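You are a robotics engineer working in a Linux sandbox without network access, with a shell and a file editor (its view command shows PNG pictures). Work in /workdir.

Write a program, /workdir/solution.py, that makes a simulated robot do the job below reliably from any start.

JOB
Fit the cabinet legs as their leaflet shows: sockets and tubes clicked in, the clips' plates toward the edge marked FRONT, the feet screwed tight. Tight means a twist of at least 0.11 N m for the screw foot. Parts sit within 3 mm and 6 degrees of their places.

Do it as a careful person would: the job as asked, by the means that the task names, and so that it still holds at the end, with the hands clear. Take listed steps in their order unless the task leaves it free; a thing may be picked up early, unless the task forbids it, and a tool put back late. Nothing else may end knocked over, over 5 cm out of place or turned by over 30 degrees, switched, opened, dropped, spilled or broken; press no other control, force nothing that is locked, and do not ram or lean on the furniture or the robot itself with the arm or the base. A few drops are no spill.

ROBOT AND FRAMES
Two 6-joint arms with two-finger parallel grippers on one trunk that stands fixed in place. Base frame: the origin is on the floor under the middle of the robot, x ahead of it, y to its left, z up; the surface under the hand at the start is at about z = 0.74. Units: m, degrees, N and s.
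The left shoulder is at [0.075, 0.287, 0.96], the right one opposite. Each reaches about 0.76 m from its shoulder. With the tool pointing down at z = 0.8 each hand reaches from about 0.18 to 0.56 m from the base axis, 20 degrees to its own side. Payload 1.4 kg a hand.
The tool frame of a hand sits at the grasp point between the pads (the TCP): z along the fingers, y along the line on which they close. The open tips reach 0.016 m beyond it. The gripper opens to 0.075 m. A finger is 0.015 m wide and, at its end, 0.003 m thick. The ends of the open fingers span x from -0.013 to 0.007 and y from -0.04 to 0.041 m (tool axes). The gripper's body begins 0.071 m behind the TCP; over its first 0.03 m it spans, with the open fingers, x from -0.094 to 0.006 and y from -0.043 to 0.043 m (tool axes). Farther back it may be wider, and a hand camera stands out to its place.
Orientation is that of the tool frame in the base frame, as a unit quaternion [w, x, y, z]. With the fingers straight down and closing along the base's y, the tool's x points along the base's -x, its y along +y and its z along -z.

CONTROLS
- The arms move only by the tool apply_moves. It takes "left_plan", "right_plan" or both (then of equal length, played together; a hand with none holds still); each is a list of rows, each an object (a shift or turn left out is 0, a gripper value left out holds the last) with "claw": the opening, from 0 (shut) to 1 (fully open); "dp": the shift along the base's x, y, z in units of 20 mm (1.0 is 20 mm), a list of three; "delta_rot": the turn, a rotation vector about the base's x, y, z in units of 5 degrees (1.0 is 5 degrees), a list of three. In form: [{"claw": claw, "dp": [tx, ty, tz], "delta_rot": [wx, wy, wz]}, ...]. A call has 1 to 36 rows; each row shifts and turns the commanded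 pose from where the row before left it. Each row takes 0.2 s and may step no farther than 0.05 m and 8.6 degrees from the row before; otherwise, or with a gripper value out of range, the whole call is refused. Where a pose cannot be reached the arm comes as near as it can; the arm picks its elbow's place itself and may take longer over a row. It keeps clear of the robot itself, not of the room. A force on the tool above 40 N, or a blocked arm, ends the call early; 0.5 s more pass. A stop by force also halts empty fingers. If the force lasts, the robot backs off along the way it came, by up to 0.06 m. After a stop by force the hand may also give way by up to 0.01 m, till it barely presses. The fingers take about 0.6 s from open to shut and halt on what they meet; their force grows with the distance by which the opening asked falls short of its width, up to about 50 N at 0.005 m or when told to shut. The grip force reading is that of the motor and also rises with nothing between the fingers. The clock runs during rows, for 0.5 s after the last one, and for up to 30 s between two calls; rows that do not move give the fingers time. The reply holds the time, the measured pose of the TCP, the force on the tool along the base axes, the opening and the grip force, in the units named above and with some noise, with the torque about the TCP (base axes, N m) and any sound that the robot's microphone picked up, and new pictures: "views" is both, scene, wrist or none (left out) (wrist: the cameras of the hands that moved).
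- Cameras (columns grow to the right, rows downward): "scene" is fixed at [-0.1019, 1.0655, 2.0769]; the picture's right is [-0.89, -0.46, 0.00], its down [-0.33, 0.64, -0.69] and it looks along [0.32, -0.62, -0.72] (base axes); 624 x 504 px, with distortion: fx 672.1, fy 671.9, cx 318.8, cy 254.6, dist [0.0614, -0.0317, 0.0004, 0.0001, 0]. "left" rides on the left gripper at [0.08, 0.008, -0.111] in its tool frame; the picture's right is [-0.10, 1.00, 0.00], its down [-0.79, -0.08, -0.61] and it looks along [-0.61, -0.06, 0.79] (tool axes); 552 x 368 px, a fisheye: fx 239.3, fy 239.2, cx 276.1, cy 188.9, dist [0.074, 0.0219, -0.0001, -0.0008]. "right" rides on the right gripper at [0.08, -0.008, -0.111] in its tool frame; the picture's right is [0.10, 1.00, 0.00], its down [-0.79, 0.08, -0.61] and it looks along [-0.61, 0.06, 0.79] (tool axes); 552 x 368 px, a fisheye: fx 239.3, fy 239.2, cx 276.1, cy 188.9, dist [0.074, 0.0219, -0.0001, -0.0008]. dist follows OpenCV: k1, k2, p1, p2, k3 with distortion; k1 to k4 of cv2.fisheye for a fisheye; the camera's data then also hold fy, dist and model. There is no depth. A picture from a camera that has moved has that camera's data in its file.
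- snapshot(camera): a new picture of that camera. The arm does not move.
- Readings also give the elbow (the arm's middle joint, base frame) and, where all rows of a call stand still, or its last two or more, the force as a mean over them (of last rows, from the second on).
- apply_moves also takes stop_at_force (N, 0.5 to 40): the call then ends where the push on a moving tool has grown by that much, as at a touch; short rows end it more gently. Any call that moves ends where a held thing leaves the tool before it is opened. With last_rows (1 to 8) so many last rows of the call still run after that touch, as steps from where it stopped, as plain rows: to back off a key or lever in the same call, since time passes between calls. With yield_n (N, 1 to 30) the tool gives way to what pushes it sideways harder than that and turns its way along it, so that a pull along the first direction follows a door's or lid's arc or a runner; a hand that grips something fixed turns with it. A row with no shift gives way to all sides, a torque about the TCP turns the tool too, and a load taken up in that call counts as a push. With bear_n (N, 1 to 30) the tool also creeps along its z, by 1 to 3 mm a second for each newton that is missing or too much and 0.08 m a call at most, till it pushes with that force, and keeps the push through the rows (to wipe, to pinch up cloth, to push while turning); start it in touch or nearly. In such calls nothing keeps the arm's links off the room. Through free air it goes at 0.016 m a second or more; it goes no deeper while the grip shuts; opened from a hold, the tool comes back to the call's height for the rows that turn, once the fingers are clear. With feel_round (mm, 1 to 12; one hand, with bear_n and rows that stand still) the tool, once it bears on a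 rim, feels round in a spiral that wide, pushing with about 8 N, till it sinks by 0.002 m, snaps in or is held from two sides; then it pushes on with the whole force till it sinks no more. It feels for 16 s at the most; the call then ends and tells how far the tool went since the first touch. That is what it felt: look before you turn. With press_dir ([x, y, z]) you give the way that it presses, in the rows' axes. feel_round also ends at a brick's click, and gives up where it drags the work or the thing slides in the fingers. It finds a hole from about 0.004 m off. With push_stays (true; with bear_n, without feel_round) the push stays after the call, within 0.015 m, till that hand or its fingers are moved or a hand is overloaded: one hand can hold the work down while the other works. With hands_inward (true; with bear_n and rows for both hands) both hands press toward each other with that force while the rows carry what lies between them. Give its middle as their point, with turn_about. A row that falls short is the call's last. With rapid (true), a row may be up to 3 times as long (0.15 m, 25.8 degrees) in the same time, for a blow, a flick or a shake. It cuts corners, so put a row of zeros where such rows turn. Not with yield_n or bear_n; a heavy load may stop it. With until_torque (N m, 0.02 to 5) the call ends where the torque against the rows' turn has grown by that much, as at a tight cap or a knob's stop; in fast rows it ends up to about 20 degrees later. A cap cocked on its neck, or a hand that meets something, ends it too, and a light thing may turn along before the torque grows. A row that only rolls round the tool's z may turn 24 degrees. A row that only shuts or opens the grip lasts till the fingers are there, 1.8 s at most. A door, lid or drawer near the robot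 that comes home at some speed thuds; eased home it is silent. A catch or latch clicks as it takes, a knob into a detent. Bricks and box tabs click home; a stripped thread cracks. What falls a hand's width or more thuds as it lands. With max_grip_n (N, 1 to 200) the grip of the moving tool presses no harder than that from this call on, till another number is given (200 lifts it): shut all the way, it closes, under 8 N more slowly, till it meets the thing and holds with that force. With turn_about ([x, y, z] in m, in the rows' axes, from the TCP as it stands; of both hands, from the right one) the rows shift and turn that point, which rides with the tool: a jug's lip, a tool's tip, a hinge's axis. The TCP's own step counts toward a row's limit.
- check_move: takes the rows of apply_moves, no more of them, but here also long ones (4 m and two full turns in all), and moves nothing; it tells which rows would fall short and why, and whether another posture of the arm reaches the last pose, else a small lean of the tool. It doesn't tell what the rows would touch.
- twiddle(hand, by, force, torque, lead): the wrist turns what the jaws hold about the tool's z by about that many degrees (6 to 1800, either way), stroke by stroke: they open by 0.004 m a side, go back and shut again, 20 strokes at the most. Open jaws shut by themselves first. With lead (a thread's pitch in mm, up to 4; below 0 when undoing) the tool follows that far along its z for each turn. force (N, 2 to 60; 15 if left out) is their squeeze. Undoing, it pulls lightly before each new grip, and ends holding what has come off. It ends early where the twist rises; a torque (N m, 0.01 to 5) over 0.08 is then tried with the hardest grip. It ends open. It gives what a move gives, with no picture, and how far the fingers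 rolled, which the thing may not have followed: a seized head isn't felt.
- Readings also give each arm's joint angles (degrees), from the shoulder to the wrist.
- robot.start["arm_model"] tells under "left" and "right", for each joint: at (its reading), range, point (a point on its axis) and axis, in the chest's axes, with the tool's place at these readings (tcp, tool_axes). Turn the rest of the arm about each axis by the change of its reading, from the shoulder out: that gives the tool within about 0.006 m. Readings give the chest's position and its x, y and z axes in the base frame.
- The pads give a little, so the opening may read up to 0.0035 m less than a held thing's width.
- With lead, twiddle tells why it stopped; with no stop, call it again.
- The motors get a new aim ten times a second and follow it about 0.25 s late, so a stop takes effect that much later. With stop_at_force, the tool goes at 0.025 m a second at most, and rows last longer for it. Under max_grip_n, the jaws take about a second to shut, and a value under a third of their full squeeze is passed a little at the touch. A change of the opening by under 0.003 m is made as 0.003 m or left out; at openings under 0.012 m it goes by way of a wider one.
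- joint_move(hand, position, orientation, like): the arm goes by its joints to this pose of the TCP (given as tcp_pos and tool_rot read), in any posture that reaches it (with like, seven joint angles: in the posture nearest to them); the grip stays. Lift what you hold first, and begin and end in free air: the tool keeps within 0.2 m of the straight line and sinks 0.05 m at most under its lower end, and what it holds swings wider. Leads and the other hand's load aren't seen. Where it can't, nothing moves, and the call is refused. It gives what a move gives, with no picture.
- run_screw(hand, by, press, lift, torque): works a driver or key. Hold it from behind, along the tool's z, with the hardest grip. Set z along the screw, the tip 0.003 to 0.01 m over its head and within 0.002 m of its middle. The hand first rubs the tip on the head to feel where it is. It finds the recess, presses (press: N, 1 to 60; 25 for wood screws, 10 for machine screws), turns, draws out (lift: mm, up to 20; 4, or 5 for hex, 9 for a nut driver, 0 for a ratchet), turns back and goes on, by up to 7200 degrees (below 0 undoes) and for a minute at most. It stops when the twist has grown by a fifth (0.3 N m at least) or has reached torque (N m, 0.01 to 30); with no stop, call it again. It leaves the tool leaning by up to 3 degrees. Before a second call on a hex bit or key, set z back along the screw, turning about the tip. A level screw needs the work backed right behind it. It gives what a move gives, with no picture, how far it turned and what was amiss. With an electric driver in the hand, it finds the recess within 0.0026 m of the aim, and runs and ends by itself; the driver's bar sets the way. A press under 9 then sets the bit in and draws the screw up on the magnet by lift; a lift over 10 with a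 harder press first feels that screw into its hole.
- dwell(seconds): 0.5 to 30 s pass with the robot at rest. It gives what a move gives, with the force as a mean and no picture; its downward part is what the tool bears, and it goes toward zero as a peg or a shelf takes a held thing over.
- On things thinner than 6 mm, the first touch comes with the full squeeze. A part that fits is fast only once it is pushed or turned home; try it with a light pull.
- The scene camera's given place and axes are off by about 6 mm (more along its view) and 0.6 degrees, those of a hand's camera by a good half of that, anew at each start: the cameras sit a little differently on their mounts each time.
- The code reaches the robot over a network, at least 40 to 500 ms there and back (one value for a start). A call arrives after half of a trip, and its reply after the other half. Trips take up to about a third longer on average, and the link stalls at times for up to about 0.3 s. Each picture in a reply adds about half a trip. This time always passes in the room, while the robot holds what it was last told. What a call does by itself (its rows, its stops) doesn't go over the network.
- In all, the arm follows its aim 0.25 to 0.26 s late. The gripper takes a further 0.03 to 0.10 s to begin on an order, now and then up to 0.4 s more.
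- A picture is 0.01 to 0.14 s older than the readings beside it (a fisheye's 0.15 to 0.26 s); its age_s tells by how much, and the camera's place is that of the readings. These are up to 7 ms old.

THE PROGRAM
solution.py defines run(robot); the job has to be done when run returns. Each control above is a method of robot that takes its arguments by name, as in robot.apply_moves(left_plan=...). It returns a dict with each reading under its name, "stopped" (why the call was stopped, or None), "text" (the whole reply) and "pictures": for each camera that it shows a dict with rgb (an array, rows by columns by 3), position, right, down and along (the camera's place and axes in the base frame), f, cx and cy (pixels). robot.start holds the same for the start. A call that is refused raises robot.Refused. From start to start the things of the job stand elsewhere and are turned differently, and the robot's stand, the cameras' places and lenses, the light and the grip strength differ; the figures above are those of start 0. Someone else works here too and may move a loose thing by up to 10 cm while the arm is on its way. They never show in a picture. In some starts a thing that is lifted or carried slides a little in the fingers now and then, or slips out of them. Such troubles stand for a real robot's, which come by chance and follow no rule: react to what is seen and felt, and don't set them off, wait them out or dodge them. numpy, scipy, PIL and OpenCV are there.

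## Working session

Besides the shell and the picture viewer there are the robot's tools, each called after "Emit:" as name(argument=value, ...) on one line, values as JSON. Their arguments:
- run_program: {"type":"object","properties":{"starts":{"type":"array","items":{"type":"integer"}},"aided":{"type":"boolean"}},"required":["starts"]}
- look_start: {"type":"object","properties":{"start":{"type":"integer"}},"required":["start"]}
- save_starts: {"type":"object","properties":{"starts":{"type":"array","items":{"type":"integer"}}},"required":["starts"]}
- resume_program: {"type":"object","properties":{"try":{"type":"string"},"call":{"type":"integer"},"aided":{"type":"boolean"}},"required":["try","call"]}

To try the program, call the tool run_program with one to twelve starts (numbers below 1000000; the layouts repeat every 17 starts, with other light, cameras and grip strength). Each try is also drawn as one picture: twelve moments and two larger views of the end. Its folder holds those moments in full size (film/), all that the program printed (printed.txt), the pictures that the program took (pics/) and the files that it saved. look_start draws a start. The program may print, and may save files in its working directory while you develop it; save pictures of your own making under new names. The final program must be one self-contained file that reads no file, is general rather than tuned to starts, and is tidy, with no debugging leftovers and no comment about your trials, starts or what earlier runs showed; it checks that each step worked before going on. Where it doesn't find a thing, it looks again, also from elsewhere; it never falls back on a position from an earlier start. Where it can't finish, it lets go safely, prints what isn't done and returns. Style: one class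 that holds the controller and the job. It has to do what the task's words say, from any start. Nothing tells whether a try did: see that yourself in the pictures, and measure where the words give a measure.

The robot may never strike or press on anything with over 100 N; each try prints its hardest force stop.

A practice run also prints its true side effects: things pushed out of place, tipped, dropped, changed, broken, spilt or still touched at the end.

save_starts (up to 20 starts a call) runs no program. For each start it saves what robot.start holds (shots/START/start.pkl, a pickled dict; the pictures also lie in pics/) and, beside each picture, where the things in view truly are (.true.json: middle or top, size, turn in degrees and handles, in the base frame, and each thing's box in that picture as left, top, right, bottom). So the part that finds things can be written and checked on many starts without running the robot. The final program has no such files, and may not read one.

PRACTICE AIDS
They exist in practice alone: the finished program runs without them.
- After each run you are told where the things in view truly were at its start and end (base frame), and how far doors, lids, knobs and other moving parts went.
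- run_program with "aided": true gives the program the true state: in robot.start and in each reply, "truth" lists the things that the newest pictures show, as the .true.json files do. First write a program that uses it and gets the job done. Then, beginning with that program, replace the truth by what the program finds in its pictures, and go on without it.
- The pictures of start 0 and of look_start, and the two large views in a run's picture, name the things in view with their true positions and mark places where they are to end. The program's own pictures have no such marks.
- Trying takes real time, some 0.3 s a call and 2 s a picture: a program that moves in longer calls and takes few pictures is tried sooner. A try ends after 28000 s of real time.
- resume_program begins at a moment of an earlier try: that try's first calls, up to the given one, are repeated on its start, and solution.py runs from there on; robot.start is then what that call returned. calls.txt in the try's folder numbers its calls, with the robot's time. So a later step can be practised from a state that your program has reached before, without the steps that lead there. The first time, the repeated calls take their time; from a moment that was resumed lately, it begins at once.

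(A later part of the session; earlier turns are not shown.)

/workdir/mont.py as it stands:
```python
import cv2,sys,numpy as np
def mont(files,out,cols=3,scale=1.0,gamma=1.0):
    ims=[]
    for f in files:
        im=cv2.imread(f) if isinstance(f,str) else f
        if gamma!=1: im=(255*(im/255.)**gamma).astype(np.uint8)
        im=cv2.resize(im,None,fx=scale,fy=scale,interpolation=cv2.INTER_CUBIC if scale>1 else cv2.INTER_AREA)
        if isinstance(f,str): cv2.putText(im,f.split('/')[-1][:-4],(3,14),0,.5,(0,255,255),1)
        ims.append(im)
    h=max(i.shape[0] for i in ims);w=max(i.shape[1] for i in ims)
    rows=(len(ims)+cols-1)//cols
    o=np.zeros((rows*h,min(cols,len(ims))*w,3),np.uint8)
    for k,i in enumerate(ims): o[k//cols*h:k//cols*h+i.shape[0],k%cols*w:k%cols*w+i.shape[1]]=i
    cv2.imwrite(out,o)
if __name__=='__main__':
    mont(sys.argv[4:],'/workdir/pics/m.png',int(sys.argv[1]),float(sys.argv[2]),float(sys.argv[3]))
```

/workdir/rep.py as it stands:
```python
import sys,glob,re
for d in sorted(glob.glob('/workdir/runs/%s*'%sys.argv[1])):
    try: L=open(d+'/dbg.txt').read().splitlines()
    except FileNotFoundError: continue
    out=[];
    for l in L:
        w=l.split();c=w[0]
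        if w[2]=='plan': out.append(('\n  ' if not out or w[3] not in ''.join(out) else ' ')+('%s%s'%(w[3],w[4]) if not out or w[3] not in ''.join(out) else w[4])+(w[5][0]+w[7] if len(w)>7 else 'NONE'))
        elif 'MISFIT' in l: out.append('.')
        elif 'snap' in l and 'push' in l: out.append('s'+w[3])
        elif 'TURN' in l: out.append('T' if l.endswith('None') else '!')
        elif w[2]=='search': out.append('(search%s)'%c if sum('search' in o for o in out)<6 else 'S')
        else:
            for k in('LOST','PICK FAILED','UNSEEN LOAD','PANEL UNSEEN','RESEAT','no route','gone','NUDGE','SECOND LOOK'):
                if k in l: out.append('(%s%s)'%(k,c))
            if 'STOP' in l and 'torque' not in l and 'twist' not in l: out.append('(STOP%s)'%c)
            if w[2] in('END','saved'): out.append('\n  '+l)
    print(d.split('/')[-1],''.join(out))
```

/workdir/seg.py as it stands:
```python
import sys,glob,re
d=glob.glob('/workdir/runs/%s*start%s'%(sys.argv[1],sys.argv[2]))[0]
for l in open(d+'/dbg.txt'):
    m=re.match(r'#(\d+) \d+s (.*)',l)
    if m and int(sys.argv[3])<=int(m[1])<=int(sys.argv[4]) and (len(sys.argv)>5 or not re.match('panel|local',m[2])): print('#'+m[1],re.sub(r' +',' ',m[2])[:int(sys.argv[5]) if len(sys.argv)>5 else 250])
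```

View /workdir/pics/m.png

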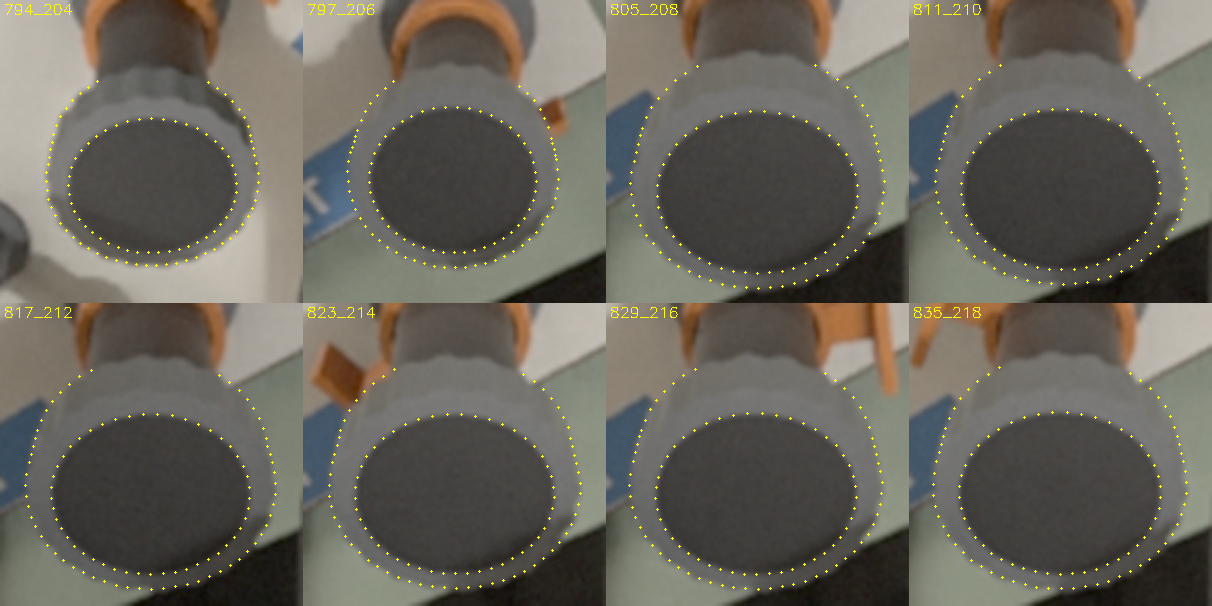

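```bash
cd /workdir && grep -n "plan tube\|INSPECT tube\|MISFIT tube\|push \|slide \|snap" runs/033_start64/dbg.txt | cut -c1-260 | sed -n 1,70p
```

```text
15:#99 288s    push 6 [-0.2  0.1  1.3] [ -1.3  -2.3 -88.5] lag [ -3.8   4.  -10.6] F [-2.0, 1.1, 13.1] Tz 0.07 gap 0.0368 
16:#100 290s    push 12 [-0.6 -0.1 -2.4] [ -1.1  -2.3 -88.5] lag [ -6.7   8.  -13.6] F [-3.4, -2.9, 17.2] Tz 0.05 gap 0.0368 
17:#101 291s    push 18 [-1.6  0.1 -3.9] [ -1.6  -1.9 -88.6] lag [-12.1  10.1 -17.6] F [-1.3, -1.0, 21.2] Tz 0.07 gap 0.0369 ['heard: snap']
37:#134 347s    push 6 [-0.9  0.4 -1.2] [  0.8   0.4 -89.4] lag [-2.3  3.9 -7.3] F [3.5, -0.2, 12.5] Tz 0.05 gap 0.036 
38:#135 348s    push 12 [-1.8  1.4 -2.1] [  0.8   0.9 -89.4] lag [ -7.   11.4 -12.2] F [-1.1, 0.6, 15.8] Tz 0.07 gap 0.036 
39:#136 350s    push 18 [-2.6  2.4 -5.6] [  0.8   0.9 -89.2] lag [ -9.6  14.  -11. ] F [-2.8, -0.5, 13.8] Tz 0.02 gap 0.036 ['heard: snap']
59:#165 402s    push 6 [-0.6  0.9  4.3] [  -1.     0.2 -178.9] lag [  2.2   5.7 -15.3] F [3.8, -1.6, 20.4] Tz -0.09 gap 0.0371 
60:#166 404s    push 12 [-1.2  2.6  2.5] [  -1.5    0.8 -178.8] lag [  4.3   9.8 -20.2] F [-1.1, 2.3, 25.5] Tz -0.1 gap 0.0371 
61:#167 405s    push 18 [-2.4  5.  -1.5] [  -2.     1.4 -178.7] lag [  6.3  14.5 -23.8] F [3.2, -3.6, 29.0] Tz -0.05 gap 0.0371 
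62:#168 406s    push 24 [-2.7  5.8 -3.3] [  -2.     1.6 -178.5] lag [  9.4  17.7 -24.7] F [-0.4, 1.7, 28.9] Tz -0.07 gap 0.0371 
63:#169 408s    push 29 [-3.1  6.8 -4.8] [  -1.8    1.6 -178.5] lag [ 10.5  21.9 -29.6] F [4.5, -5.6, 35.8] Tz -0.05 gap 0.0371 
65:#170 409s    push 34 [-0.6  1.6  4.5] [  -0.9   -0.4 -178.4] lag [0. 0. 0.] F [-2.6, 3.7, 13.5] Tz -0.02 gap 0.0371 ['stops so far: 1, the hardest at 47 N', 'stopped in row 2 (left hand): the force on the tool passed its limit at 47 N (the readings are from
86:#205 462s    push 6 [0.7 1.4 1.5] [ 0.4 -0.1  0.6] lag [ -5.3   2.2 -12.2] F [-3.0, 6.6, 6.8] Tz 0.1 gap 0.0371 ["left hand out of reach, approached as far as the arm can: row 1 (row 1: the arm would meet the robot's body; short by 0.007 m and ", 'stops so 
87:#206 462s    push 12 [1.  0.7 2.6] [ 0.3 -0.2  0.6] lag [-13.1   5.7 -17.7] F [-3.5, 7.9, 7.0] Tz 0.12 gap 0.0371 ["left hand out of reach, approached as far as the arm can: row 1 (row 1: the arm would meet the robot's body; short by 0.011 m and ", 'stops s
88:#207 463s    push 18 [1.  0.7 2.6] [ 0.3 -0.2  0.6] lag [-17.8   6.8 -25.8] F [-3.0, 7.8, 6.6] Tz 0.13 gap 0.0371 ["left hand out of reach, approached as far as the arm can: row 1 (row 1: the arm would meet the robot's body; short by 0.009 m and ", 'stops s
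89:#208 464s    push 24 [1.  0.7 2.6] [ 0.3 -0.2  0.6] lag [-23.5  10.2 -32.6] F [-3.1, 7.6, 7.8] Tz 0.11 gap 0.0371 ["left hand out of reach, approached as far as the arm can: row 1 (row 1: the arm would meet the robot's body; short by 0.009 m and ", 'stops s
90:#209 465s    push 29 [1.  0.7 2.6] [ 0.3 -0.2  0.6] lag [-28.3  13.  -38.1] F [-3.7, 6.7, 7.8] Tz 0.14 gap 0.0371 ["left hand out of reach, approached as far as the arm can: row 1 (row 1: the arm would meet the robot's body; short by 0.008 m and ", 'stops s
91:#210 466s    push 34 [1.  0.7 2.6] [ 0.3 -0.2  0.6] lag [-33.1  15.9 -43.5] F [-2.4, 5.5, 6.6] Tz 0.1 gap 0.0371 ["left hand out of reach, approached as far as the arm can: row 1 (row 1: the arm would meet the robot's body; short by 0.008 m and ", 'stops so
130:#276 610s    push 6 [-0.4  1.1  0.7] [-1.   1.   3.7] lag [ -0.    8.1 -12.6] F [4.0, -3.4, 13.9] Tz -0.08 gap 0.036 ['stops so far: 1, the hardest at 47 N']
131:#277 612s    push 12 [-1.1  2.  -2.6] [-0.8  0.9  3.7] lag [ -1.4  14.  -16.3] F [0.8, 0.2, 14.7] Tz -0.15 gap 0.036 ['stops so far: 1, the hardest at 47 N']
132:#278 613s    push 18 [-3.   4.6 -6.2] [-0.3  1.2  3.7] lag [ -3.   23.7 -20.8] F [1.8, -1.2, 20.5] Tz -0.16 gap 0.036 ['heard: snap', 'stops so far: 1, the hardest at 47 N']
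152:#309 675s    push 6 [-0.8 -0.5  1.4] [ 0.2  0.3 93.6] lag [ -3.2  -8.2 -11.4] F [0.0, -1.2, 14.4] Tz 0.09 gap 0.0365 ['stops so far: 1, the hardest at 47 N']
153:#310 676s    push 12 [-1.1 -0.9 -3. ] [ 0.2  0.6 93.6] lag [ -5.7 -16.5 -13.5] F [-3.8, -5.5, 15.4] Tz 0.12 gap 0.0365 ['heard: snap', 'stops so far: 1, the hardest at 47 N']
156:#314 681s plan tube 3 left 2.0 -0
162:#329 718s plan tube 3 right 0.0 10
172:#347 760s    MISFIT tube [ 0.4 -1.9 23. ] [ 0.1 -2. ] -15.1
177:#355 771s    MISFIT tube [ 0.8  0.3 16.6] [-2.9 -1.3] -15.1
178:#356 773s    slide 6 [-0.5  0.2  2.9] [  -0.4    0.  -101. ] lag [ 0.8 -1.  -2.7] F [-0.7, -2.0, 1.7] Tz -0.01 gap 0.0306 ['stops so far: 1, the hardest at 47 N']
179:#357 774s    push 6 [-0.7 -0.1 -0.5] [  -0.5    0.1 -101.1] lag [ 0.4  0.1 -8.1] F [5.3, 2.7, 12.9] Tz 0.0 gap 0.0306 ['stops so far: 1, the hardest at 47 N']
180:#358 775s    push 12 [-1.2 -0.4 -2. ] [  -0.5    0.1 -101. ] lag [ 1.3  0.1 -9.6] F [-7.0, -3.4, 11.4] Tz -0.01 gap 0.0306 ['heard: snap', 'stops so far: 1, the hardest at 47 N']
182:#362 780s INSPECT tube 3 0.81 0.1 0.2 -0.1 -0.1 0.1 0.0
183:#362 780s plan tube 2 left 0.0 10
193:#377 814s    MISFIT tube [-0.3 -0.3 16.8] [-3.8  1.8] -30.3
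194:#378 816s    slide 6 [-2.9  0.7  2.7] [ 0.8  0.4 63.7] lag [-2.2 -0.1 -2.2] F [0.3, 1.4, 3.0] Tz -0.02 gap 0.0304 ['stops so far: 1, the hardest at 47 N']
195:#379 818s    push 6 [-3.   1.1 -1.3] [ 0.9  0.5 63.7] lag [-2.3 -0.1 -6.9] F [5.2, -1.6, 13.2] Tz 0.03 gap 0.0304 ['stops so far: 1, the hardest at 47 N']
196:#380 819s    push 12 [-2.9  1.6 -3.5] [ 0.6  0.2 63.8] lag [-5.1  2.7 -8.5] F [1.5, -0.8, 12.6] Tz 0.05 gap 0.0303 ['heard: snap', 'stops so far: 1, the hardest at 47 N']
198:#384 823s INSPECT tube 2 0.82 -0.2 -0.1 -1.8 0.1 -0.1 0.0
199:#384 823s plan tube 1 left 0.4 20
209:#404 858s    MISFIT tube [-1.3  1.7 23.2] [-1.2  1.9] 0.6
214:#411 868s    MISFIT tube [ 1.7  0.2 23.1] [1.8 0.5] 0.2
219:#417 876s    MISFIT tube [-0.2 -1.5 15.1] [1.6 4.8] 0.1
220:#418 879s    slide 6 [-0.2  1.8  1.1] [  0.2   0.9 -86.1] lag [-1.7  7.2 -4.2] F [1.4, -2.6, 2.7] Tz 0.04 gap 0.0303 ['stops so far: 1, the hardest at 47 N']
221:#419 880s    push 6 [-0.5  2.1 -1.4] [  0.2   0.8 -86.1] lag [-3.3  5.4 -6.9] F [3.1, -5.7, 10.2] Tz -0.01 gap 0.0303 ['stops so far: 1, the hardest at 47 N']
223:#423 884s INSPECT tube 1 0.61 0.2 0.0 0.7 -0.0 0.1 0.0
224:#423 884s plan tube 0 left 0.0 10
234:#437 912s    MISFIT tube [-1.9  0.1 21.1] [-2.9  1.1] -44.8
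239:#447 926s    MISFIT tube [ 0.9 -0.5 16.9] [-1.9  2.5] -44.8
240:#448 928s    slide 6 [-2.7  1.8  5. ] [ 1.1  0.9 49.3] lag [-2.7  0.4 -1.7] F [-2.3, 1.3, 1.5] Tz -0.03 gap 0.0306 ['stops so far: 1, the hardest at 47 N']
241:#449 930s    push 6 [-3.7  2.2 -1.2] [ 1.3  1.  49.2] lag [-1.3  1.  -4.4] F [-1.2, 0.9, 8.4] Tz -0.01 gap 0.0306 ['stops so far: 1, the hardest at 47 N']
242:#450 931s    push 12 [-3.7  2.4 -1.9] [ 1.3  0.9 49.1] lag [-3.   3.6 -4.2] F [-1.8, -0.3, 11.2] Tz 0.0 gap 0.0304 ['stops so far: 1, the hardest at 47 N']
243:#451 933s    push 18 [-3.8  2.9 -3.5] [ 1.2  0.8 49.1] lag [-7.2  7.  -6.5] F [1.0, -0.8, 15.9] Tz 0.07 gap 0.0304 ['heard: snap', 'stops so far: 1, the hardest at 47 N']
245:#455 937s INSPECT tube 0 0.8 0.1 0.1 -2.0 -0.1 0.1 0.0
263:#486 1002s    slide 6 [-0.8 -0.1 49.6] [ -0.4   0.  -85.5] lag [ 0.3  0.5 -6.8] F [-0.4, -1.0, 15.5] Tz 0.06 gap 0.0408 ['stops so far: 1, the hardest at 47 N']
264:#487 1003s    slide 6 [ 0.5 -0.4 41.7] [ -0.3  -0.6 -85.9] lag [-0.7  0.2 -5.6] F [0.1, 0.0, 13.0] Tz 0.05 gap 0.0408 ['stops so far: 1, the hardest at 47 N']
265:#488 1005s    slide 6 [ 0.9 -0.5 34.6] [  0.1  -0.8 -85.8] lag [-1.7  1.6 -6.2] F [-0.2, 1.1, 13.6] Tz -0.06 gap 0.0408 ['stops so far: 1, the hardest at 47 N']
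266:#489 1007s    slide 6 [ 0.8 -0.4 27.6] [ -0.   -0.7 -85.8] lag [-1.9  1.5 -6.4] F [0.5, 0.3, 13.6] Tz -0.02 gap 0.0408 ['stops so far: 1, the hardest at 47 N']
267:#490 1008s    slide 6 [ 0.  -0.3 20. ] [ -0.3  -0.6 -85.7] lag [-1.4  1.6 -5.8] F [-0.5, -0.6, 13.9] Tz 0.01 gap 0.0408 ['stops so far: 1, the hardest at 47 N']
268:#491 1010s    slide 6 [-0.5 -0.1 13.6] [ -0.1  -0.4 -85.7] lag [-1.5  2.3 -6.8] F [-0.5, -1.1, 14.0] Tz 0.02 gap 0.0408 ['stops so far: 1, the hardest at 47 N']
269:#492 1012s    slide 6 [-0.3 -1.   6.1] [ -0.1  -0.3 -85.8] lag [-1.4  2.6 -5.7] F [-0.7, -0.6, 14.6] Tz 0.01 gap 0.0408 ['stops so far: 1, the hardest at 47 N']
270:#493 1014s    push 6 [-0.3 -0.8  1.4] [ -0.1  -0.3 -85.8] lag [-1.5  2.3 -6.5] F [-0.4, -1.5, 14.1] Tz 0.02 gap 0.0408 ['stops so far: 1, the hardest at 47 N']
271:#494 1015s    push 12 [-1.2  0.1 -1.9] [ -0.5  -0.2 -85.7] lag [-1.3  2.9 -6.2] F [-0.5, -2.6, 13.4] Tz 0.05 gap 0.0408 ['stops so far: 1, the hardest at 47 N']
272:#495 1016s    push 18 [-1.5 -0.2 -2.7] [ -0.2  -0.3 -85.7] lag [-3.6  1.5 -5.9] F [-3.0, -2.9, 13.2] Tz 0.04 gap 0.0408 ['stops so far: 1, the hardest at 47 N']
289:#517 1055s    slide 6 [ 0.3  1.  48.8] [ -0.2   0.1 -86. ] lag [-2.5  2.7 -6.4] F [-1.4, -0.4, 16.1] Tz -0.05 gap 0.0408 ['stops so far: 1, the hardest at 47 N']
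290:#518 1056s    slide 6 [ 0.2  0.8 42. ] [ -0.2  -0.1 -85.9] lag [-2.6  2.7 -6.9] F [-0.1, 0.2, 16.1] Tz -0.03 gap 0.0408 ['stops so far: 1, the hardest at 47 N']
291:#519 1058s    slide 6 [-0.1  0.3 34.9] [ -0.2  -0.1 -86. ] lag [-2.7  3.  -6.5] F [0.0, 0.1, 16.2] Tz 0.03 gap 0.0408 ['stops so far: 1, the hardest at 47 N']
292:#520 1060s    slide 6 [ 0.   0.2 27.7] [ -0.1  -0.  -86.1] lag [-2.8  3.3 -6.4] F [-0.8, 0.5, 15.9] Tz 0.04 gap 0.0408 ['stops so far: 1, the hardest at 47 N']
293:#521 1062s    slide 6 [ 0.1  0.2 20.7] [ -0.2  -0.  -86. ] lag [-3.   3.1 -6.6] F [-1.7, 0.1, 15.8] Tz 0.07 gap 0.0408 ['stops so far: 1, the hardest at 47 N']
294:#522 1063s    slide 6 [-0.1  0.5 14. ] [ -0.1  -0.  -86.1] lag [-2.9  2.9 -6.8] F [-1.5, 1.4, 16.4] Tz 0.05 gap 0.0408 ['stops so far: 1, the hardest at 47 N']
295:#523 1065s    slide 6 [0.  0.6 7.6] [ -0.1  -0.2 -86.1] lag [-2.8  3.3 -7. ] F [0.0, -0.7, 15.2] Tz 0.03 gap 0.0408 ['stops so far: 1, the hardest at 47 N']
296:#524 1067s    push 6 [-0.3  0.4  1.3] [ -0.1  -0.2 -86.1] lag [-2.8  2.9 -6.6] F [-1.0, 0.3, 16.9] Tz -0.02 gap 0.0408 ['stops so far: 1, the hardest at 47 N']
```

```bash
cd /workdir; python3 rep.py 033 | cut -c1-700 | grep -v "^033_start64" | head -60
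```

```text
033_start62 
  socket1l30.....(SECOND LOOK#143)(PANEL UNSEEN#144)(search#164) 1l30..s12 0r30.s18 3r30.s12 2l50(SECOND LOOK#247)(search#260) 2l60(no route#271)(no route#271)(no route#271)(no route#271)(no route#271)(no route#271)(no route#271)(no route#271) 2NONE(NUDGE#279)(search#300) 2NONE(NUDGE#300) 2NONE(NUDGE#300) 2NONE(NUDGE#300) 2NONE(NUDGE#300)(search#319) 2NONE(NUDGE#319) 2NONE(NUDGE#319) 2NONE(NUDGE#319)
  #321 816s END {'socket': [2], 'tube': [1, 0, 3, 2], 'clip': [1, 0], 'foot': [1, 0, 3, 2]}
  #321 816s saved state cpu 253 real 952
033_start63 (search#100)(search#123)(search#161)
  socket3r30.s12 2l30....s18 1r30..s12 0l30..s12
  tube3r30.s18 2l10..s18 1l20....s18 0l10..s18
  clip1l-10..... 0l10...
  foot3r10.TTTTTTT!! 2r30.TTTTTTT!! 1r-0(SECOND LOOK#782)(search#795) 1r-0(SECOND LOOK#799)(search#812) 1r-0(SECOND LOOK#816)(search#829) 1r-0(SECOND LOOK#833)S 1r-0(SECOND LOOK#850)S 1r-0(SECOND LOOK#867)S 1r-0(SECOND LOOK#884)S 1r-0(SECOND LOOK#902)S 1r-0(SECOND LOOK#919)S 1r-0(SECOND LOOK#936)S 1r-0(SECOND LOOK#953)S 1r-0(SECOND LOOK#971)SSS 1r-50 1r10.TTTTTT!! 0NONES 0r-0(SECOND LOOK#1167)S 0r-0..TTTTTT!!
  #1308 2896s END {'socket': [], 'tube': [], 'clip': [], 'foot': []}
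  #1308 2896s saved state cpu 350 real 2983
  socket3r30.s18 2l30..s18 1l30..(STOP#170)..... 1r30(SECOND LOOK#234)(PANEL UNSEEN#235)(search#254) 1l30..s18 0r30..s12
  tube3l-0 3r10..s12 2l10.s12 1l20... 0l10..s18
  clip1l-0 1r10.. 0l10..
  foot3r10.TTTTTTTTTT!! 2r-0 2l10.TTTTTT!!! 1r10.TTTTTTTTTTTTTTTTTTTTTTTTTTTTTTTTTTTTTTTTTTTTTTTTTTTTTTTTTTTTTTTTTTTTTTTTTTTTTTTTTTTTTTTTTTTTTTTTTTTTTTTTTTTTTTTTTTTTTTTTTTTTTTTTTTTTTTTTTTTTTTTTTTTTTTTTTTTTTTTTTTTTTTTTTTTTTTTTTTTTTTTTTTTTTTTTTTTTTTTTTTTTTTTTTTTTTTTTTTTTTTTTTTTTTTTTTTTTTTTTTTTTTTTTTTTTTTTTTTTTTTTTTTTTTTTTTTTTTTTTTTTTTTTTTTTTTTTTTTTTTTTTTTTTTTTTTTTTTTTTTTTTTTTTTTTTTTTTTTTTTTTTTTTTTTTTTTTTTTTTTT
033_start65 
  socket2l30....s18 3r30....s12 0l30(SECOND LOOK#198)(UNSEEN LOAD#199)(search#214) 0l30..s12 1r40.(SECOND LOOK#277).(SECOND LOOK#286)(PANEL UNSEEN#287)(search#308) 1r30(SECOND LOOK#319)(PANEL UNSEEN#320)(search#338) 1NONE(NUDGE#338) 1NONE(NUDGE#338) 1NONE(NUDGE#338) 1NONE(NUDGE#338) 1NONE(NUDGE#338) 1NONE(NUDGE#338) 1NONE(NUDGE#338) 1NONE(NUDGE#338)
  #339 692s END {'socket': [1], 'tube': [2, 3, 0, 1], 'clip': [0, 1], 'foot': [2, 3, 0, 1]}
  #339 692s saved state cpu 235 real 904
033_start66 
  socket3r30..s12 2l30.s12 1r30.s12 0l30.s12
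  tube3l-0 3r10.s6 2l10.s18 1l-50 1r10.s18 0l-90 0l-40 0l10.s18
  clip1l-0 1r10.. 0l-0..
  foot3r10.TTTTTT!! 2r20..TTTTTT!! 1r-0(SECOND LOOK#656)(search#669) 1r-20 1r10.TTTTTT!! 0r50(PICK FAILED#793)(search#807) 0NONE(NUDGE#807)(search#827) 0r-40 0r10.TTTTTT!!
  #954 2110s END {'socket': [], 'tube': [], 'clip': [], 'foot': []}
  #954 2110s saved state cpu 226 real 2338
033_start67 
  socket0r30.s12 1l30..................s29 2l30..s29 3r20...s12
  tube0r20.s18 1l10.s18 2r30.s18 3l-40 3l10.s24
  clip0l-0 0r10..... 1l-10..
  foot0r10.TTTTTT!! 1r30.TTTTTTT!! 2r-0.TTTTTT!! 3r-0.TTTTTT!!
  #1034 1966s END {'socket': [], 'tube': [], 'clip': [], 'foot': []}
  #1034 1966s saved state cpu 162 real 2266
```

```bash
cd /workdir && python3 seg.py 033 65 85 200 230 | head -90
```

```text
#88 pick left socket [0.5974 0.2616 0.7405] 0.66 -0.4 0.9 -0.9 -0.0 -0.1 -0.0
#94 lowered [ 1. -0.2 2.7]
#97 load 0.58 0.8 -0.3 -1.3 0.8 1.2 -0.0
#97 pegs 0.48 0.0
#99 load 0.63 -0.9 -1.5 -0.9 -1.4 0.8 0.0
#99 panel 0.89 [-1.2 1.4 -0.7 -0.1 0.2 0.1]
#100  start [ 0.2 -0.5 11.5] [-0.4 0. -0.4] lag [0.8 0.1 0.9] F [6.0, -2.5, -0.4] Tz -0.07 gap 0.037 
#101  offered [-0.7 -0. 6.9] [-0.2 0.3 0.2] lag [ 1.4 0.6 -7.9] F [-6.6, 4.8, 9.0] Tz -0.01 gap 0.037 
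#102 load 0.58 0.3 0.5 0.0 -0.1 0.1 0.0
#102 panel 0.83 [ 2.1 -2.4 -1.8 0. 0.1 -0.5]
#102  MISFIT socket [1. 3.2 8.1] [1.6 4.1] 0.6
#110  start [-2.1 -0.8 8.7] [0.2 0.1 0. ] lag [ 1. -1.9 2.7] F [4.5, -0.6, -2.1] Tz -0.04 gap 0.037 
#111  offered [-2.7 -1.2 5.9] [0.1 0.1 0. ] lag [ 1. -2.4 -7. ] F [-7.8, 5.3, 8.7] Tz 0.01 gap 0.037 
#112 load 0.58 0.4 0.5 0.3 0.1 -0.1 -0.0
#112 panel 0.83 [-0.1 -0.3 -2.9 -0. 0.3 0. ]
#112  MISFIT socket [-0.6 1.8 8.2] [-0.1 2.7] 0.4
#120  start [-0.9 -2.6 12.7] [0.1 0.1 0. ] lag [1.1 1.6 1.6] F [-4.4, 2.4, -0.6] Tz 0.05 gap 0.037 
#121  offered [-4.1 -1.6 6.9] [0.3 0.8 0. ] lag [ 2.9 -1.5 -7.7] F [-0.4, 2.5, 12.6] Tz 0.04 gap 0.037 
#122 load 0.57 0.1 0.3 0.1 0.1 -0.1 -0.0
#122 panel 0.83 [ 0.1 0.4 -2.6 -0. 0.3 0. ]
#122  MISFIT socket [-2.5 1.2 8.7] [-2.4 1.5] 0.4
#130  start [ 0.5 -4.4 11.3] [-0.2 -0.2 -0. ] lag [2.1 0.5 2.7] F [10.4, -4.1, -2.4] Tz -0.05 gap 0.037 
#131  offered [-1.1 -3.3 4.9] [-0.1 -0.1 -0.4] lag [ 2.2 0.9 -5.6] F [3.6, -1.0, 6.9] Tz -0.27 gap 0.037 
#132 load 0.57 -0.0 -0.0 0.1 -0.2 0.1 0.0
#132 panel 0.84 [ 0.4 1.1 -0.6 -0. 0.1 0.2]
#132  MISFIT socket [-0.2 -0.6 5. ] [2.5 3.8] -0.3
#133  push 6 [-1.2 1.5 0.1] [ 0. 0.2 -91. ] lag [ -0.7 7.1 -12.3] F [4.9, -2.4, 12.5] Tz -0.2 gap 0.037 
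#134  push 12 [-2. 1.9 -2.1] [ 0.1 0.3 -91. ] lag [ -4.4 11.1 -14.7] F [1.9, -0.1, 14.3] Tz -0.15 gap 0.037 
#135  push 18 [-2.8 2.5 -4.8] [ 0. 0.8 -91. ] lag [ -8.4 17.6 -20. ] F [-3.0, 1.5, 18.3] Tz -0.16 gap 0.037 ['heard: snap']
#139 panel 0.89 [-0.4 0. 1.4 0.1 0.1 -0.1]
#139 INSPECT socket 2 0.75 -0.1 -0.3 -1.1 -0.0 -0.0 -0.0
#139 plan socket 3 right 0.4 30
#143 pick right socket [ 0.5654 -0.3362 0.7402] 0.61 0.2 -1.0 0.0 0.0 -0.1 0.0
#145 lowered [ 1. -1. -0.4]
#148 load 0.55 2.0 3.2 -1.2 0.5 -0.4 -0.0
#148 pegs 0.59 1.5
#150 load 0.6 0.2 -0.2 -0.2 0.2 0.0 -0.0
#150 panel 0.85 [-0.4 1.2 -0.5 0.2 -0.1 0.2]
#157  start [-1. -0.9 10.9] [-0. -0. -0.1] lag [-0.9 2.2 -0.1] F [-0.7, -1.4, 0.0] Tz -0.02 gap 0.0359 
#158  offered [-1.8 -0.5 6.6] [-0.3 0.4 0.1] lag [ 0.9 1.9 -8.4] F [-0.7, 1.9, 14.6] Tz -0.01 gap 0.0359 
#159 load 0.58 -0.4 0.6 0.2 0.1 0.2 -0.0
#159 panel 0.77 [ 1.2 -0.7 -1.5 -0.1 -0. -0.2]
#159  MISFIT socket [-1.1 1.6 8.2] [-1.4 2.7] 0.2
#162  start [ 1. -1.7 11.7] [0. 0. 0.1] lag [ 0.1 1. -2.1] F [-0.9, -0.6, 1.1] Tz 0.02 gap 0.0359 
#163  offered [ 1.3 -1.8 6.9] [ 0. -0.1 0.1] lag [-0.1 1.1 -8.3] F [0.3, 0.5, 16.1] Tz -0.03 gap 0.0359 
#164 load 0.59 -0.2 0.4 0.2 0.1 0.1 0.0
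#164 panel 0.78 [ 0.5 0.5 -1.4 -0.1 -0.1 -0.4]
#164  MISFIT socket [2.5 1. 8.4] [2.2 1.9] 0.6
#169  start [ 0.1 -2.4 12.1] [ 0. -0. -0.] lag [ 0.4 1.1 -0.1] F [-3.9, 0.3, -0.1] Tz -0.02 gap 0.0359 
#170  offered [ 1.1 -2.5 7.6] [ 0.1 -0.3 -0. ] lag [-0.7 1.4 -8. ] F [2.7, 1.9, 12.6] Tz -0.07 gap 0.0359 
#171 load 0.61 -0.1 0.2 0.1 -0.0 0.1 -0.0
#171 panel 0.79 [ 0.1 -0.1 -1.1 -0.1 -0.1 0.1]
#171  MISFIT socket [ 2.3 -0.1 8.5] [2.1 0.5] 0.5
#179  start [ 0.5 -2. 12.6] [ 0.1 -0.2 -0.1] lag [ 0.6 -1. 1. ] F [-4.0, -1.1, 0.0] Tz -0.06 gap 0.0359 
#180  offered [-0.6 -3.8 3.8] [-0.6 0.3 0.9] lag [-0.3 -0.2 -4.1] F [-3.2, 0.1, 7.6] Tz 0.13 gap 0.0359 
#181 load 0.57 -0.1 0.0 0.0 0.1 0.0 -0.0
#181 panel 0.79 [-0. 0.7 -0.9 -0. -0. -0.3]
#181  MISFIT socket [ 0.5 -1.2 4.6] [-1.3 4.9] 1.6
#182  push 6 [-0.5 -0. 1. ] [ -0.7 -0.4 -89.4] lag [-2.2 4.2 -9. ] F [-0.2, 2.6, 14.5] Tz -0.03 gap 0.0359 
#183  push 12 [-1. 0.6 -2.3] [ -0.8 -0.2 -89.4] lag [ -3.8 8.3 -10.8] F [-3.5, -1.7, 16.8] Tz 0.09 gap 0.0359 ['heard: snap']
#187 panel 0.85 [-0.4 -0.6 -0.1 0.1 -0.1 0.4]
#187 INSPECT socket 3 0.7 0.2 0.3 -0.6 -0.2 0.0 -0.0
#187 plan socket 0 left 0.4 30
#191 pick left socket [0.5454 0.1333 0.7399] 0.77 -0.8 0.1 -0.5 0.0 -0.0 -0.0
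#194 lowered [ 0.8 -0.8 0.6]
#197 load 0.06 0.0 0.0 0.0 0.0 0.0 0.0
#198 SECOND LOOK
#199 load 0.06 0.0 0.0 0.0 0.0 0.0 0.0
#199 UNSEEN LOAD left [545.9 130.5 812.2] lag [-0.9 0.6 1.5] F [6.9, -2.0, -2.5] T [-0.04, -0.03, 0.02] gap 0.0369 0.0 ['stops so far: 1, the hardest at 40 N']
```

```bash
cd /workdir && python3 seg.py 033 65 255 290 200 | head -50; ls runs/033_start65/o | awk -F_ '$1>=255 && $1<=290' | tr '\n' ' '; grep -n "^ *19[3-7]\b" runs/033_start65/calls.txt | cut -c1-400; head -3 runs/033_start65/calls.txt | cut -c1-300
```

```text
#255 load 0.6 3.0 0.8 -1.3 -0.9 2.1 -0.0
#255 pegs 0.64 -3.0
#257 load 0.73 -0.1 0.4 0.4 1.3 0.1 -0.0
#257 panel 0.75 [-1.7 1.8 -0.6 0.2 0.1 -0.1]
#264  start [ 2.5 -0.2 12.8] [-0.1 -0.2 -0.1] lag [0.5 0.3 0.5] F [2.0, -0.8, -1.3] Tz 0.03 gap 0.0369 ['stops so far: 1, the hardest at 40 N']
#265  offered [1.1 7.4 8.2] [ 2.8 0.2 -0.6] lag [-0.9 -4.8 -7.6] F [-0.5, -3.3, 20.4] Tz 0.13 gap 0.0369 ['stops so far: 1, the hardest at 40 N']
#266 load 0.4 0.1 -1.7 -1.6 5.0 -0.1 -0.0
#266 panel 0.72 [-1.7 -3.4 -2.2 -0.2 -0.1 0.7]
#266  MISFIT socket [2.9 5. 7.2] [3.1 0.7] -1.4
#274  start [-2.4 0.3 11.2] [ 0. -0.2 0.1] lag [ 0.8 -2.2 -0.2] F [3.1, -0.7, -0.8] Tz -0.05 gap 0.0369 ['stops so far: 1, the hardest at 40 N']
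#275  offered [-3.5 1.9 6.8] [ 1.2 0.5 -0.2] lag [ 1.5 -3.5 -7.8] F [-2.0, -7.0, 25.7] Tz 0.26 gap 0.0369 ['stops so far: 1, the hardest at 40 N']
#276 load 0.31 0.3 0.4 0.4 2.2 0.5 -0.0
#277 SECOND LOOK
#278 load 0.49 0.2 0.7 0.3 -0.2 0.1 0.0
#278 panel 0.73 [ 0.2 0.9 -1.4 -0.2 0. -0.4]
#278  MISFIT socket [-0.2 1.8 5. ] [ 0.5 -5.3] 0.8
#279  push 6 [-0.6 -0.3 2.1] [ 0.5 -1.3 90.6] lag [-1.9 -6.1 -8. ] F [-1.1, -6.5, 24.0] Tz 0.51 gap 0.0369 ['stops so far: 1, the hardest at 40 N']
#280  push 12 [-3.2 -1.2 -0. ] [ 0.8 -1. 90.6] lag [ -1.3 -11.4 -9.8] F [0.4, -4.8, 25.4] Tz 0.47 gap 0.0369 ['stops so far: 1, the hardest at 40 N']
#281  push 18 [-3.6 -1.5 -0.7] [ 0.7 -0.8 90.6] lag [ -0.9 -17. -12.1] F [-0.5, -7.1, 26.9] Tz 0.42 gap 0.0369 ['stops so far: 1, the hardest at 40 N']
#282  push 24 [-5.5 -1.9 -2.5] [ 0.8 -0.5 90.6] lag [ -1.2 -19.3 -13.1] F [0.7, -6.6, 30.3] Tz 0.59 gap 0.0369 ['stops so far: 1, the hardest at 40 N']
#283  push 29 [-6. -2.2 -3.3] [ 0.6 -0.5 90.7] lag [ -1.3 -23.9 -13.7] F [-2.0, -4.4, 31.6] Tz 0.41 gap 0.0369 ['stops so far: 1, the hardest at 40 N']
#284  push 34 [-5.7 -2.7 -4.2] [ 0.3 -0.5 90.8] lag [ -2.8 -28.4 -14.4] F [-1.1, -1.7, 32.3] Tz 0.36 gap 0.0369 ['stops so far: 1, the hardest at 40 N']
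#285 load 0.51 0.0 -1.4 1.1 -4.5 -0.2 -0.0
#285 panel 0.21 [-0.5 -2. -1.8 0.5 -0. -0.7]
#286 SECOND LOOK
#287 load 0.57 -0.2 -0.3 0.3 -1.0 -0.0 -0.0
#287 panel 0.21 [-0.1 -2.5 -2.1 0.5 -0.2 -0.5]
#287 PANEL UNSEEN
255_43.png 257_44.png 257_45.png 266_46.png 266_47.png 276_48.png 278_49.png 278_50.png 285_51.png 287_52.png 287_53.png 193:193 393.4 s apply_moves
194:194 395.2 s apply_moves
195:195 396.1 s apply_moves
196:196 397.6 s apply_moves
197:197 397.6 s snapshot
1 4.5 s apply_moves
2 9.7 s apply_moves
3 9.7 s snapshot
```

```bash
cd /workdir && python3 mont.py 4 1 1 runs/033_start65/o/{255_43,257_44,266_46,276_48,278_49,285_51,287_52,287_53}.png
```

```text
(no output)
```

View /workdir/pics/m.png

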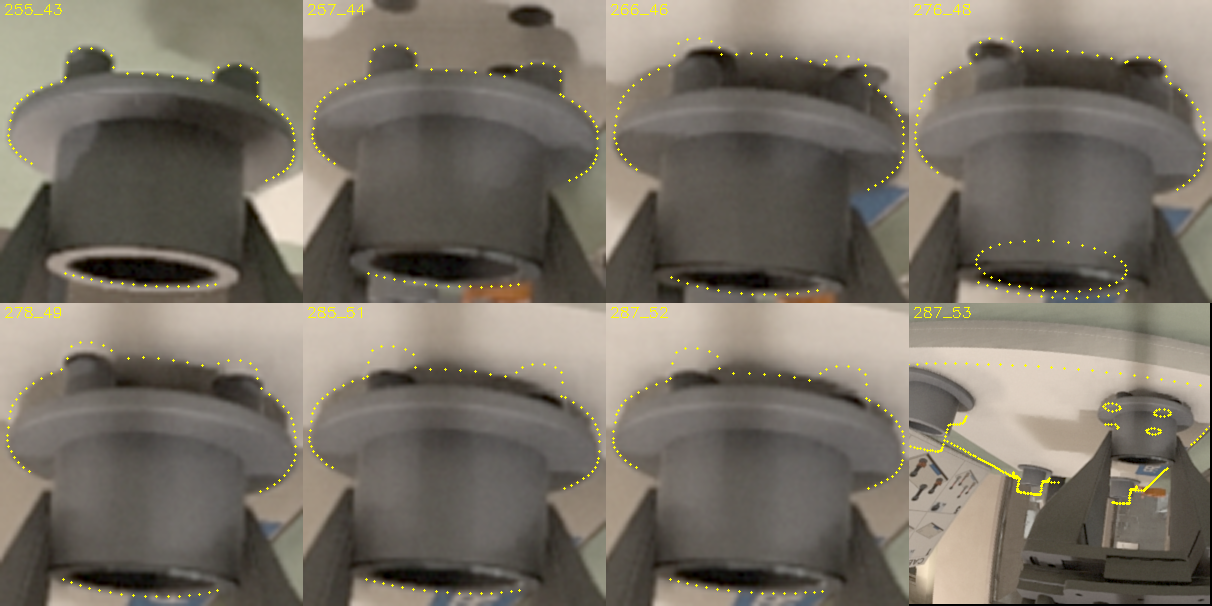

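```bash
cd /workdir; python3 seg.py 033 62 240 325 170 | uniq | head -50; python3 seg.py 033 63 775 800 200; python3 seg.py 033 66 650 672 200;python3 seg.py 033 66 785 830 200
```

```text
#242 panel 0.86 [ 0.4 1.3 0.6 -0. -0. 0.3]
#242 INSPECT socket 3 0.83 -0.2 -0.2 -0.9 -0.0 -0.1 -0.0
#242 plan socket 2 left 3.1 50
#246 pick left socket [0.7029 0.2396 0.7409] 0.05 0.0 0.0 0.0 0.0 0.0 0.0
#247 SECOND LOOK
#248 pick left socket [0.7029 0.2396 0.7409] 0.04 0.0 0.0 0.0 0.0 0.0 0.0
#260 panel 0.83 [-1. -1.3 0.7 -0.3 0.1 -0.2]
#260 search 0.17 6 {'socket': 0, 'tube': 0, 'foot': 0, 'clip': 0, 'block': 0}
#260 plan socket 2 left 5.9 60
#263 pick left socket [0.7736 0.2672 0.7404] 0.42 4.8 0.9 -1.4 -0.1 0.2 0.0
#268 lowered [-1.2 0. -0.4]
#271 load 0.43 -2.5 0.8 -1.1 1.3 3.6 -0.1
#271 pegs 0.31 0.0
#271 no route left [ 0.3457 -0.1337 0.8134]
#271 no route left [ 0.406 -0.0192 0.8134]
#271 no route left [ 0.3608 -0.0566 0.8134]
#271 no route left [ 0.3944 -0.0853 0.8134]
#271 no route left [ 0.3884 -0.1315 0.8134]
#271 no route left [ 0.4013 -0.1113 0.8134]
#271 no route left [ 0.3774 -0.1118 0.8134]
#271 no route left [ 0.3578 -0.1199 0.8134]
#273 load 0.55 2.4 -0.0 0.6 0.4 -1.2 0.0
#277  put [ 0.1 -0.4 -1.1] [-0. -0. -0.1] lag [-0.3 2. -3.5] F [0.3, -0.1, 2.5] Tz -0.03 gap 0.0357 
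#279 plan socket 2 None
#279 NUDGE socket [0.7736 0.2672 0.7404] ('left', array([0.7715, 0.3099, 0.7559]), array([0.7613, 0.2718, 0.7559]))
#285 lowered [-1. 0.6 1.1]
#300 panel 0.84 [-0.5 1.2 1.4 -0.2 0.1 -0.1]
#300 search 0.17 6 {'socket': 0, 'tube': 0, 'foot': 0, 'clip': 0, 'block': 0}
#300 plan socket 2 None
#300 NUDGE socket [0.7655 0.2326 0.7415] None
#300 plan socket 2 None
#300 NUDGE socket [0.7655 0.2326 0.7415] None
#300 plan socket 2 None
#300 NUDGE socket [0.7655 0.2326 0.7415] None
#300 plan socket 2 None
#300 NUDGE socket [0.7655 0.2326 0.7415] ('left', array([0.7642, 0.275 , 0.7593]), array([0.7579, 0.2515, 0.7593]))
#304 lowered [1.4 0.5 0.8]
#319 panel 0.84 [ 0. -0.6 0.5 -0.2 -0.1 0.1]
#319 search 0.17 6 {'socket': 0, 'tube': 0, 'foot': 0, 'clip': 0, 'block': 0}
#319 plan socket 2 None
#319 NUDGE socket [0.762 0.2117 0.7417] None
#319 plan socket 2 None
#319 NUDGE socket [0.762 0.2117 0.7417] None
#319 plan socket 2 None
#319 NUDGE socket [0.762 0.2117 0.7417] None
#321 END {'socket': [2], 'tube': [1, 0, 3, 2], 'clip': [1, 0], 'foot': [1, 0, 3, 2]}
#321 saved state cpu 253 real 952
#775 panel 0.8 [-0.3 -0. 0.1 -0.3 0.2 0.1]
#775 INSPECT foot 2 0.75 0.2 0.2 -0.1 0.0 0.0 -0.0
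#777 plan foot 1 right 0.1 -0
#781 pick right foot [ 0.2174 -0.2799 0.7401] 0.29 0.0 0.0 0.0 0.0 0.0 0.0
#782 SECOND LOOK
#783 pick right foot [ 0.2174 -0.2799 0.7401] 0.29 0.0 0.0 0.0 0.0 0.0 0.0
#795 panel 0.7 [-1. 1.1 -0.3 0. 0.1 -0.2]
#795 search 0.17 6 {'socket': 0, 'tube': 0, 'foot': 0, 'clip': 0, 'block': 0}
#795 plan foot 1 right 0.1 -0
#798 pick right foot [ 0.2172 -0.2797 0.7396] 0.29 0.0 0.0 0.0 0.0 0.0 0.0
#799 SECOND LOOK
#800 pick right foot [ 0.2172 -0.2797 0.7396] 0.29 0.0 0.0 0.0 0.0 0.0 0.0
#651 plan foot 1 right 0.1 -0
#655 pick right foot [ 0.2201 -0.2909 0.7405] 0.05 0.0 0.0 0.0 0.0 0.0 0.0
#656 SECOND LOOK
#657 pick right foot [ 0.2201 -0.2909 0.7405] 0.04 0.0 0.0 0.0 0.0 0.0 0.0
#669 panel 0.77 [-0.9 0.5 0.5 -0.1 -0.1 0.2]
#669 search 0.17 6 {'socket': 0, 'tube': 0, 'foot': 0, 'clip': 0, 'block': 0}
#669 plan foot 1 right 1.9 -20
#672 pick right foot [ 0.5916 -0.3214 0.741 ] 0.65 0.9 0.8 -0.2 -0.0 0.0 -0.0
#785 pick right foot [ 0.1899 -0.3814 0.7459] 0.4 -0.9 -0.6 -0.2 -0.5 0.2 0.8
#793 lowered [3.1 1.7 8.6]
#793 PICK FAILED right [ 204.7 -354.3 780.4] lag [-3.6 -3.7 -9.2] F [-0.2, -0.9, 2.5] T [0.05, 0.02, 0.03] gap 0.066 0.0 []
#807 panel 0.72 [-0. 0. 0. -0.2 -0.2 0.1]
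#807 search 0.17 6 {'socket': 0, 'tube': 0, 'foot': 0, 'clip': 0, 'block': 0}
#807 plan foot 0 None
#807 NUDGE foot [ 0.1911 -0.3822 0.7481] ('right', array([ 0.1795, -0.319 , 0.7623]), array([ 0.2292, -0.4052, 0.7623]))
#812 lowered [-0.1 0.3 -0.5]
#827 panel 0.76 [-0.2 -0. -0.6 -0.1 -0.2 0. ]
#827 search 0.17 6 {'socket': 0, 'tube': 0, 'foot': 0, 'clip': 0, 'block': 0}
#827 plan foot 0 right 2.4 -40
#830 pick right foot [ 0.2165 -0.4594 0.7475] 0.71 -0.4 -0.8 -0.1 -0.0 0.0 0.0
```

```bash
cd /workdir && python3 rv.py 033 63 780 782 1165 1167 2>&1 | tail -3
```

```text
  File "/workdir/rv.py", line 12, in view
    i=[r.call for r in s.rec].index(call);r=s.rec[i]
ValueError: 780 is not in list
```

```bash
cd /workdir && python3 rv.py 033 63 781 798 2>&1 | tail -3; ls runs/033_start63/o | awk -F_ '$1==781 || $1==783'
```

```text
781_169.png
783_170.png
```

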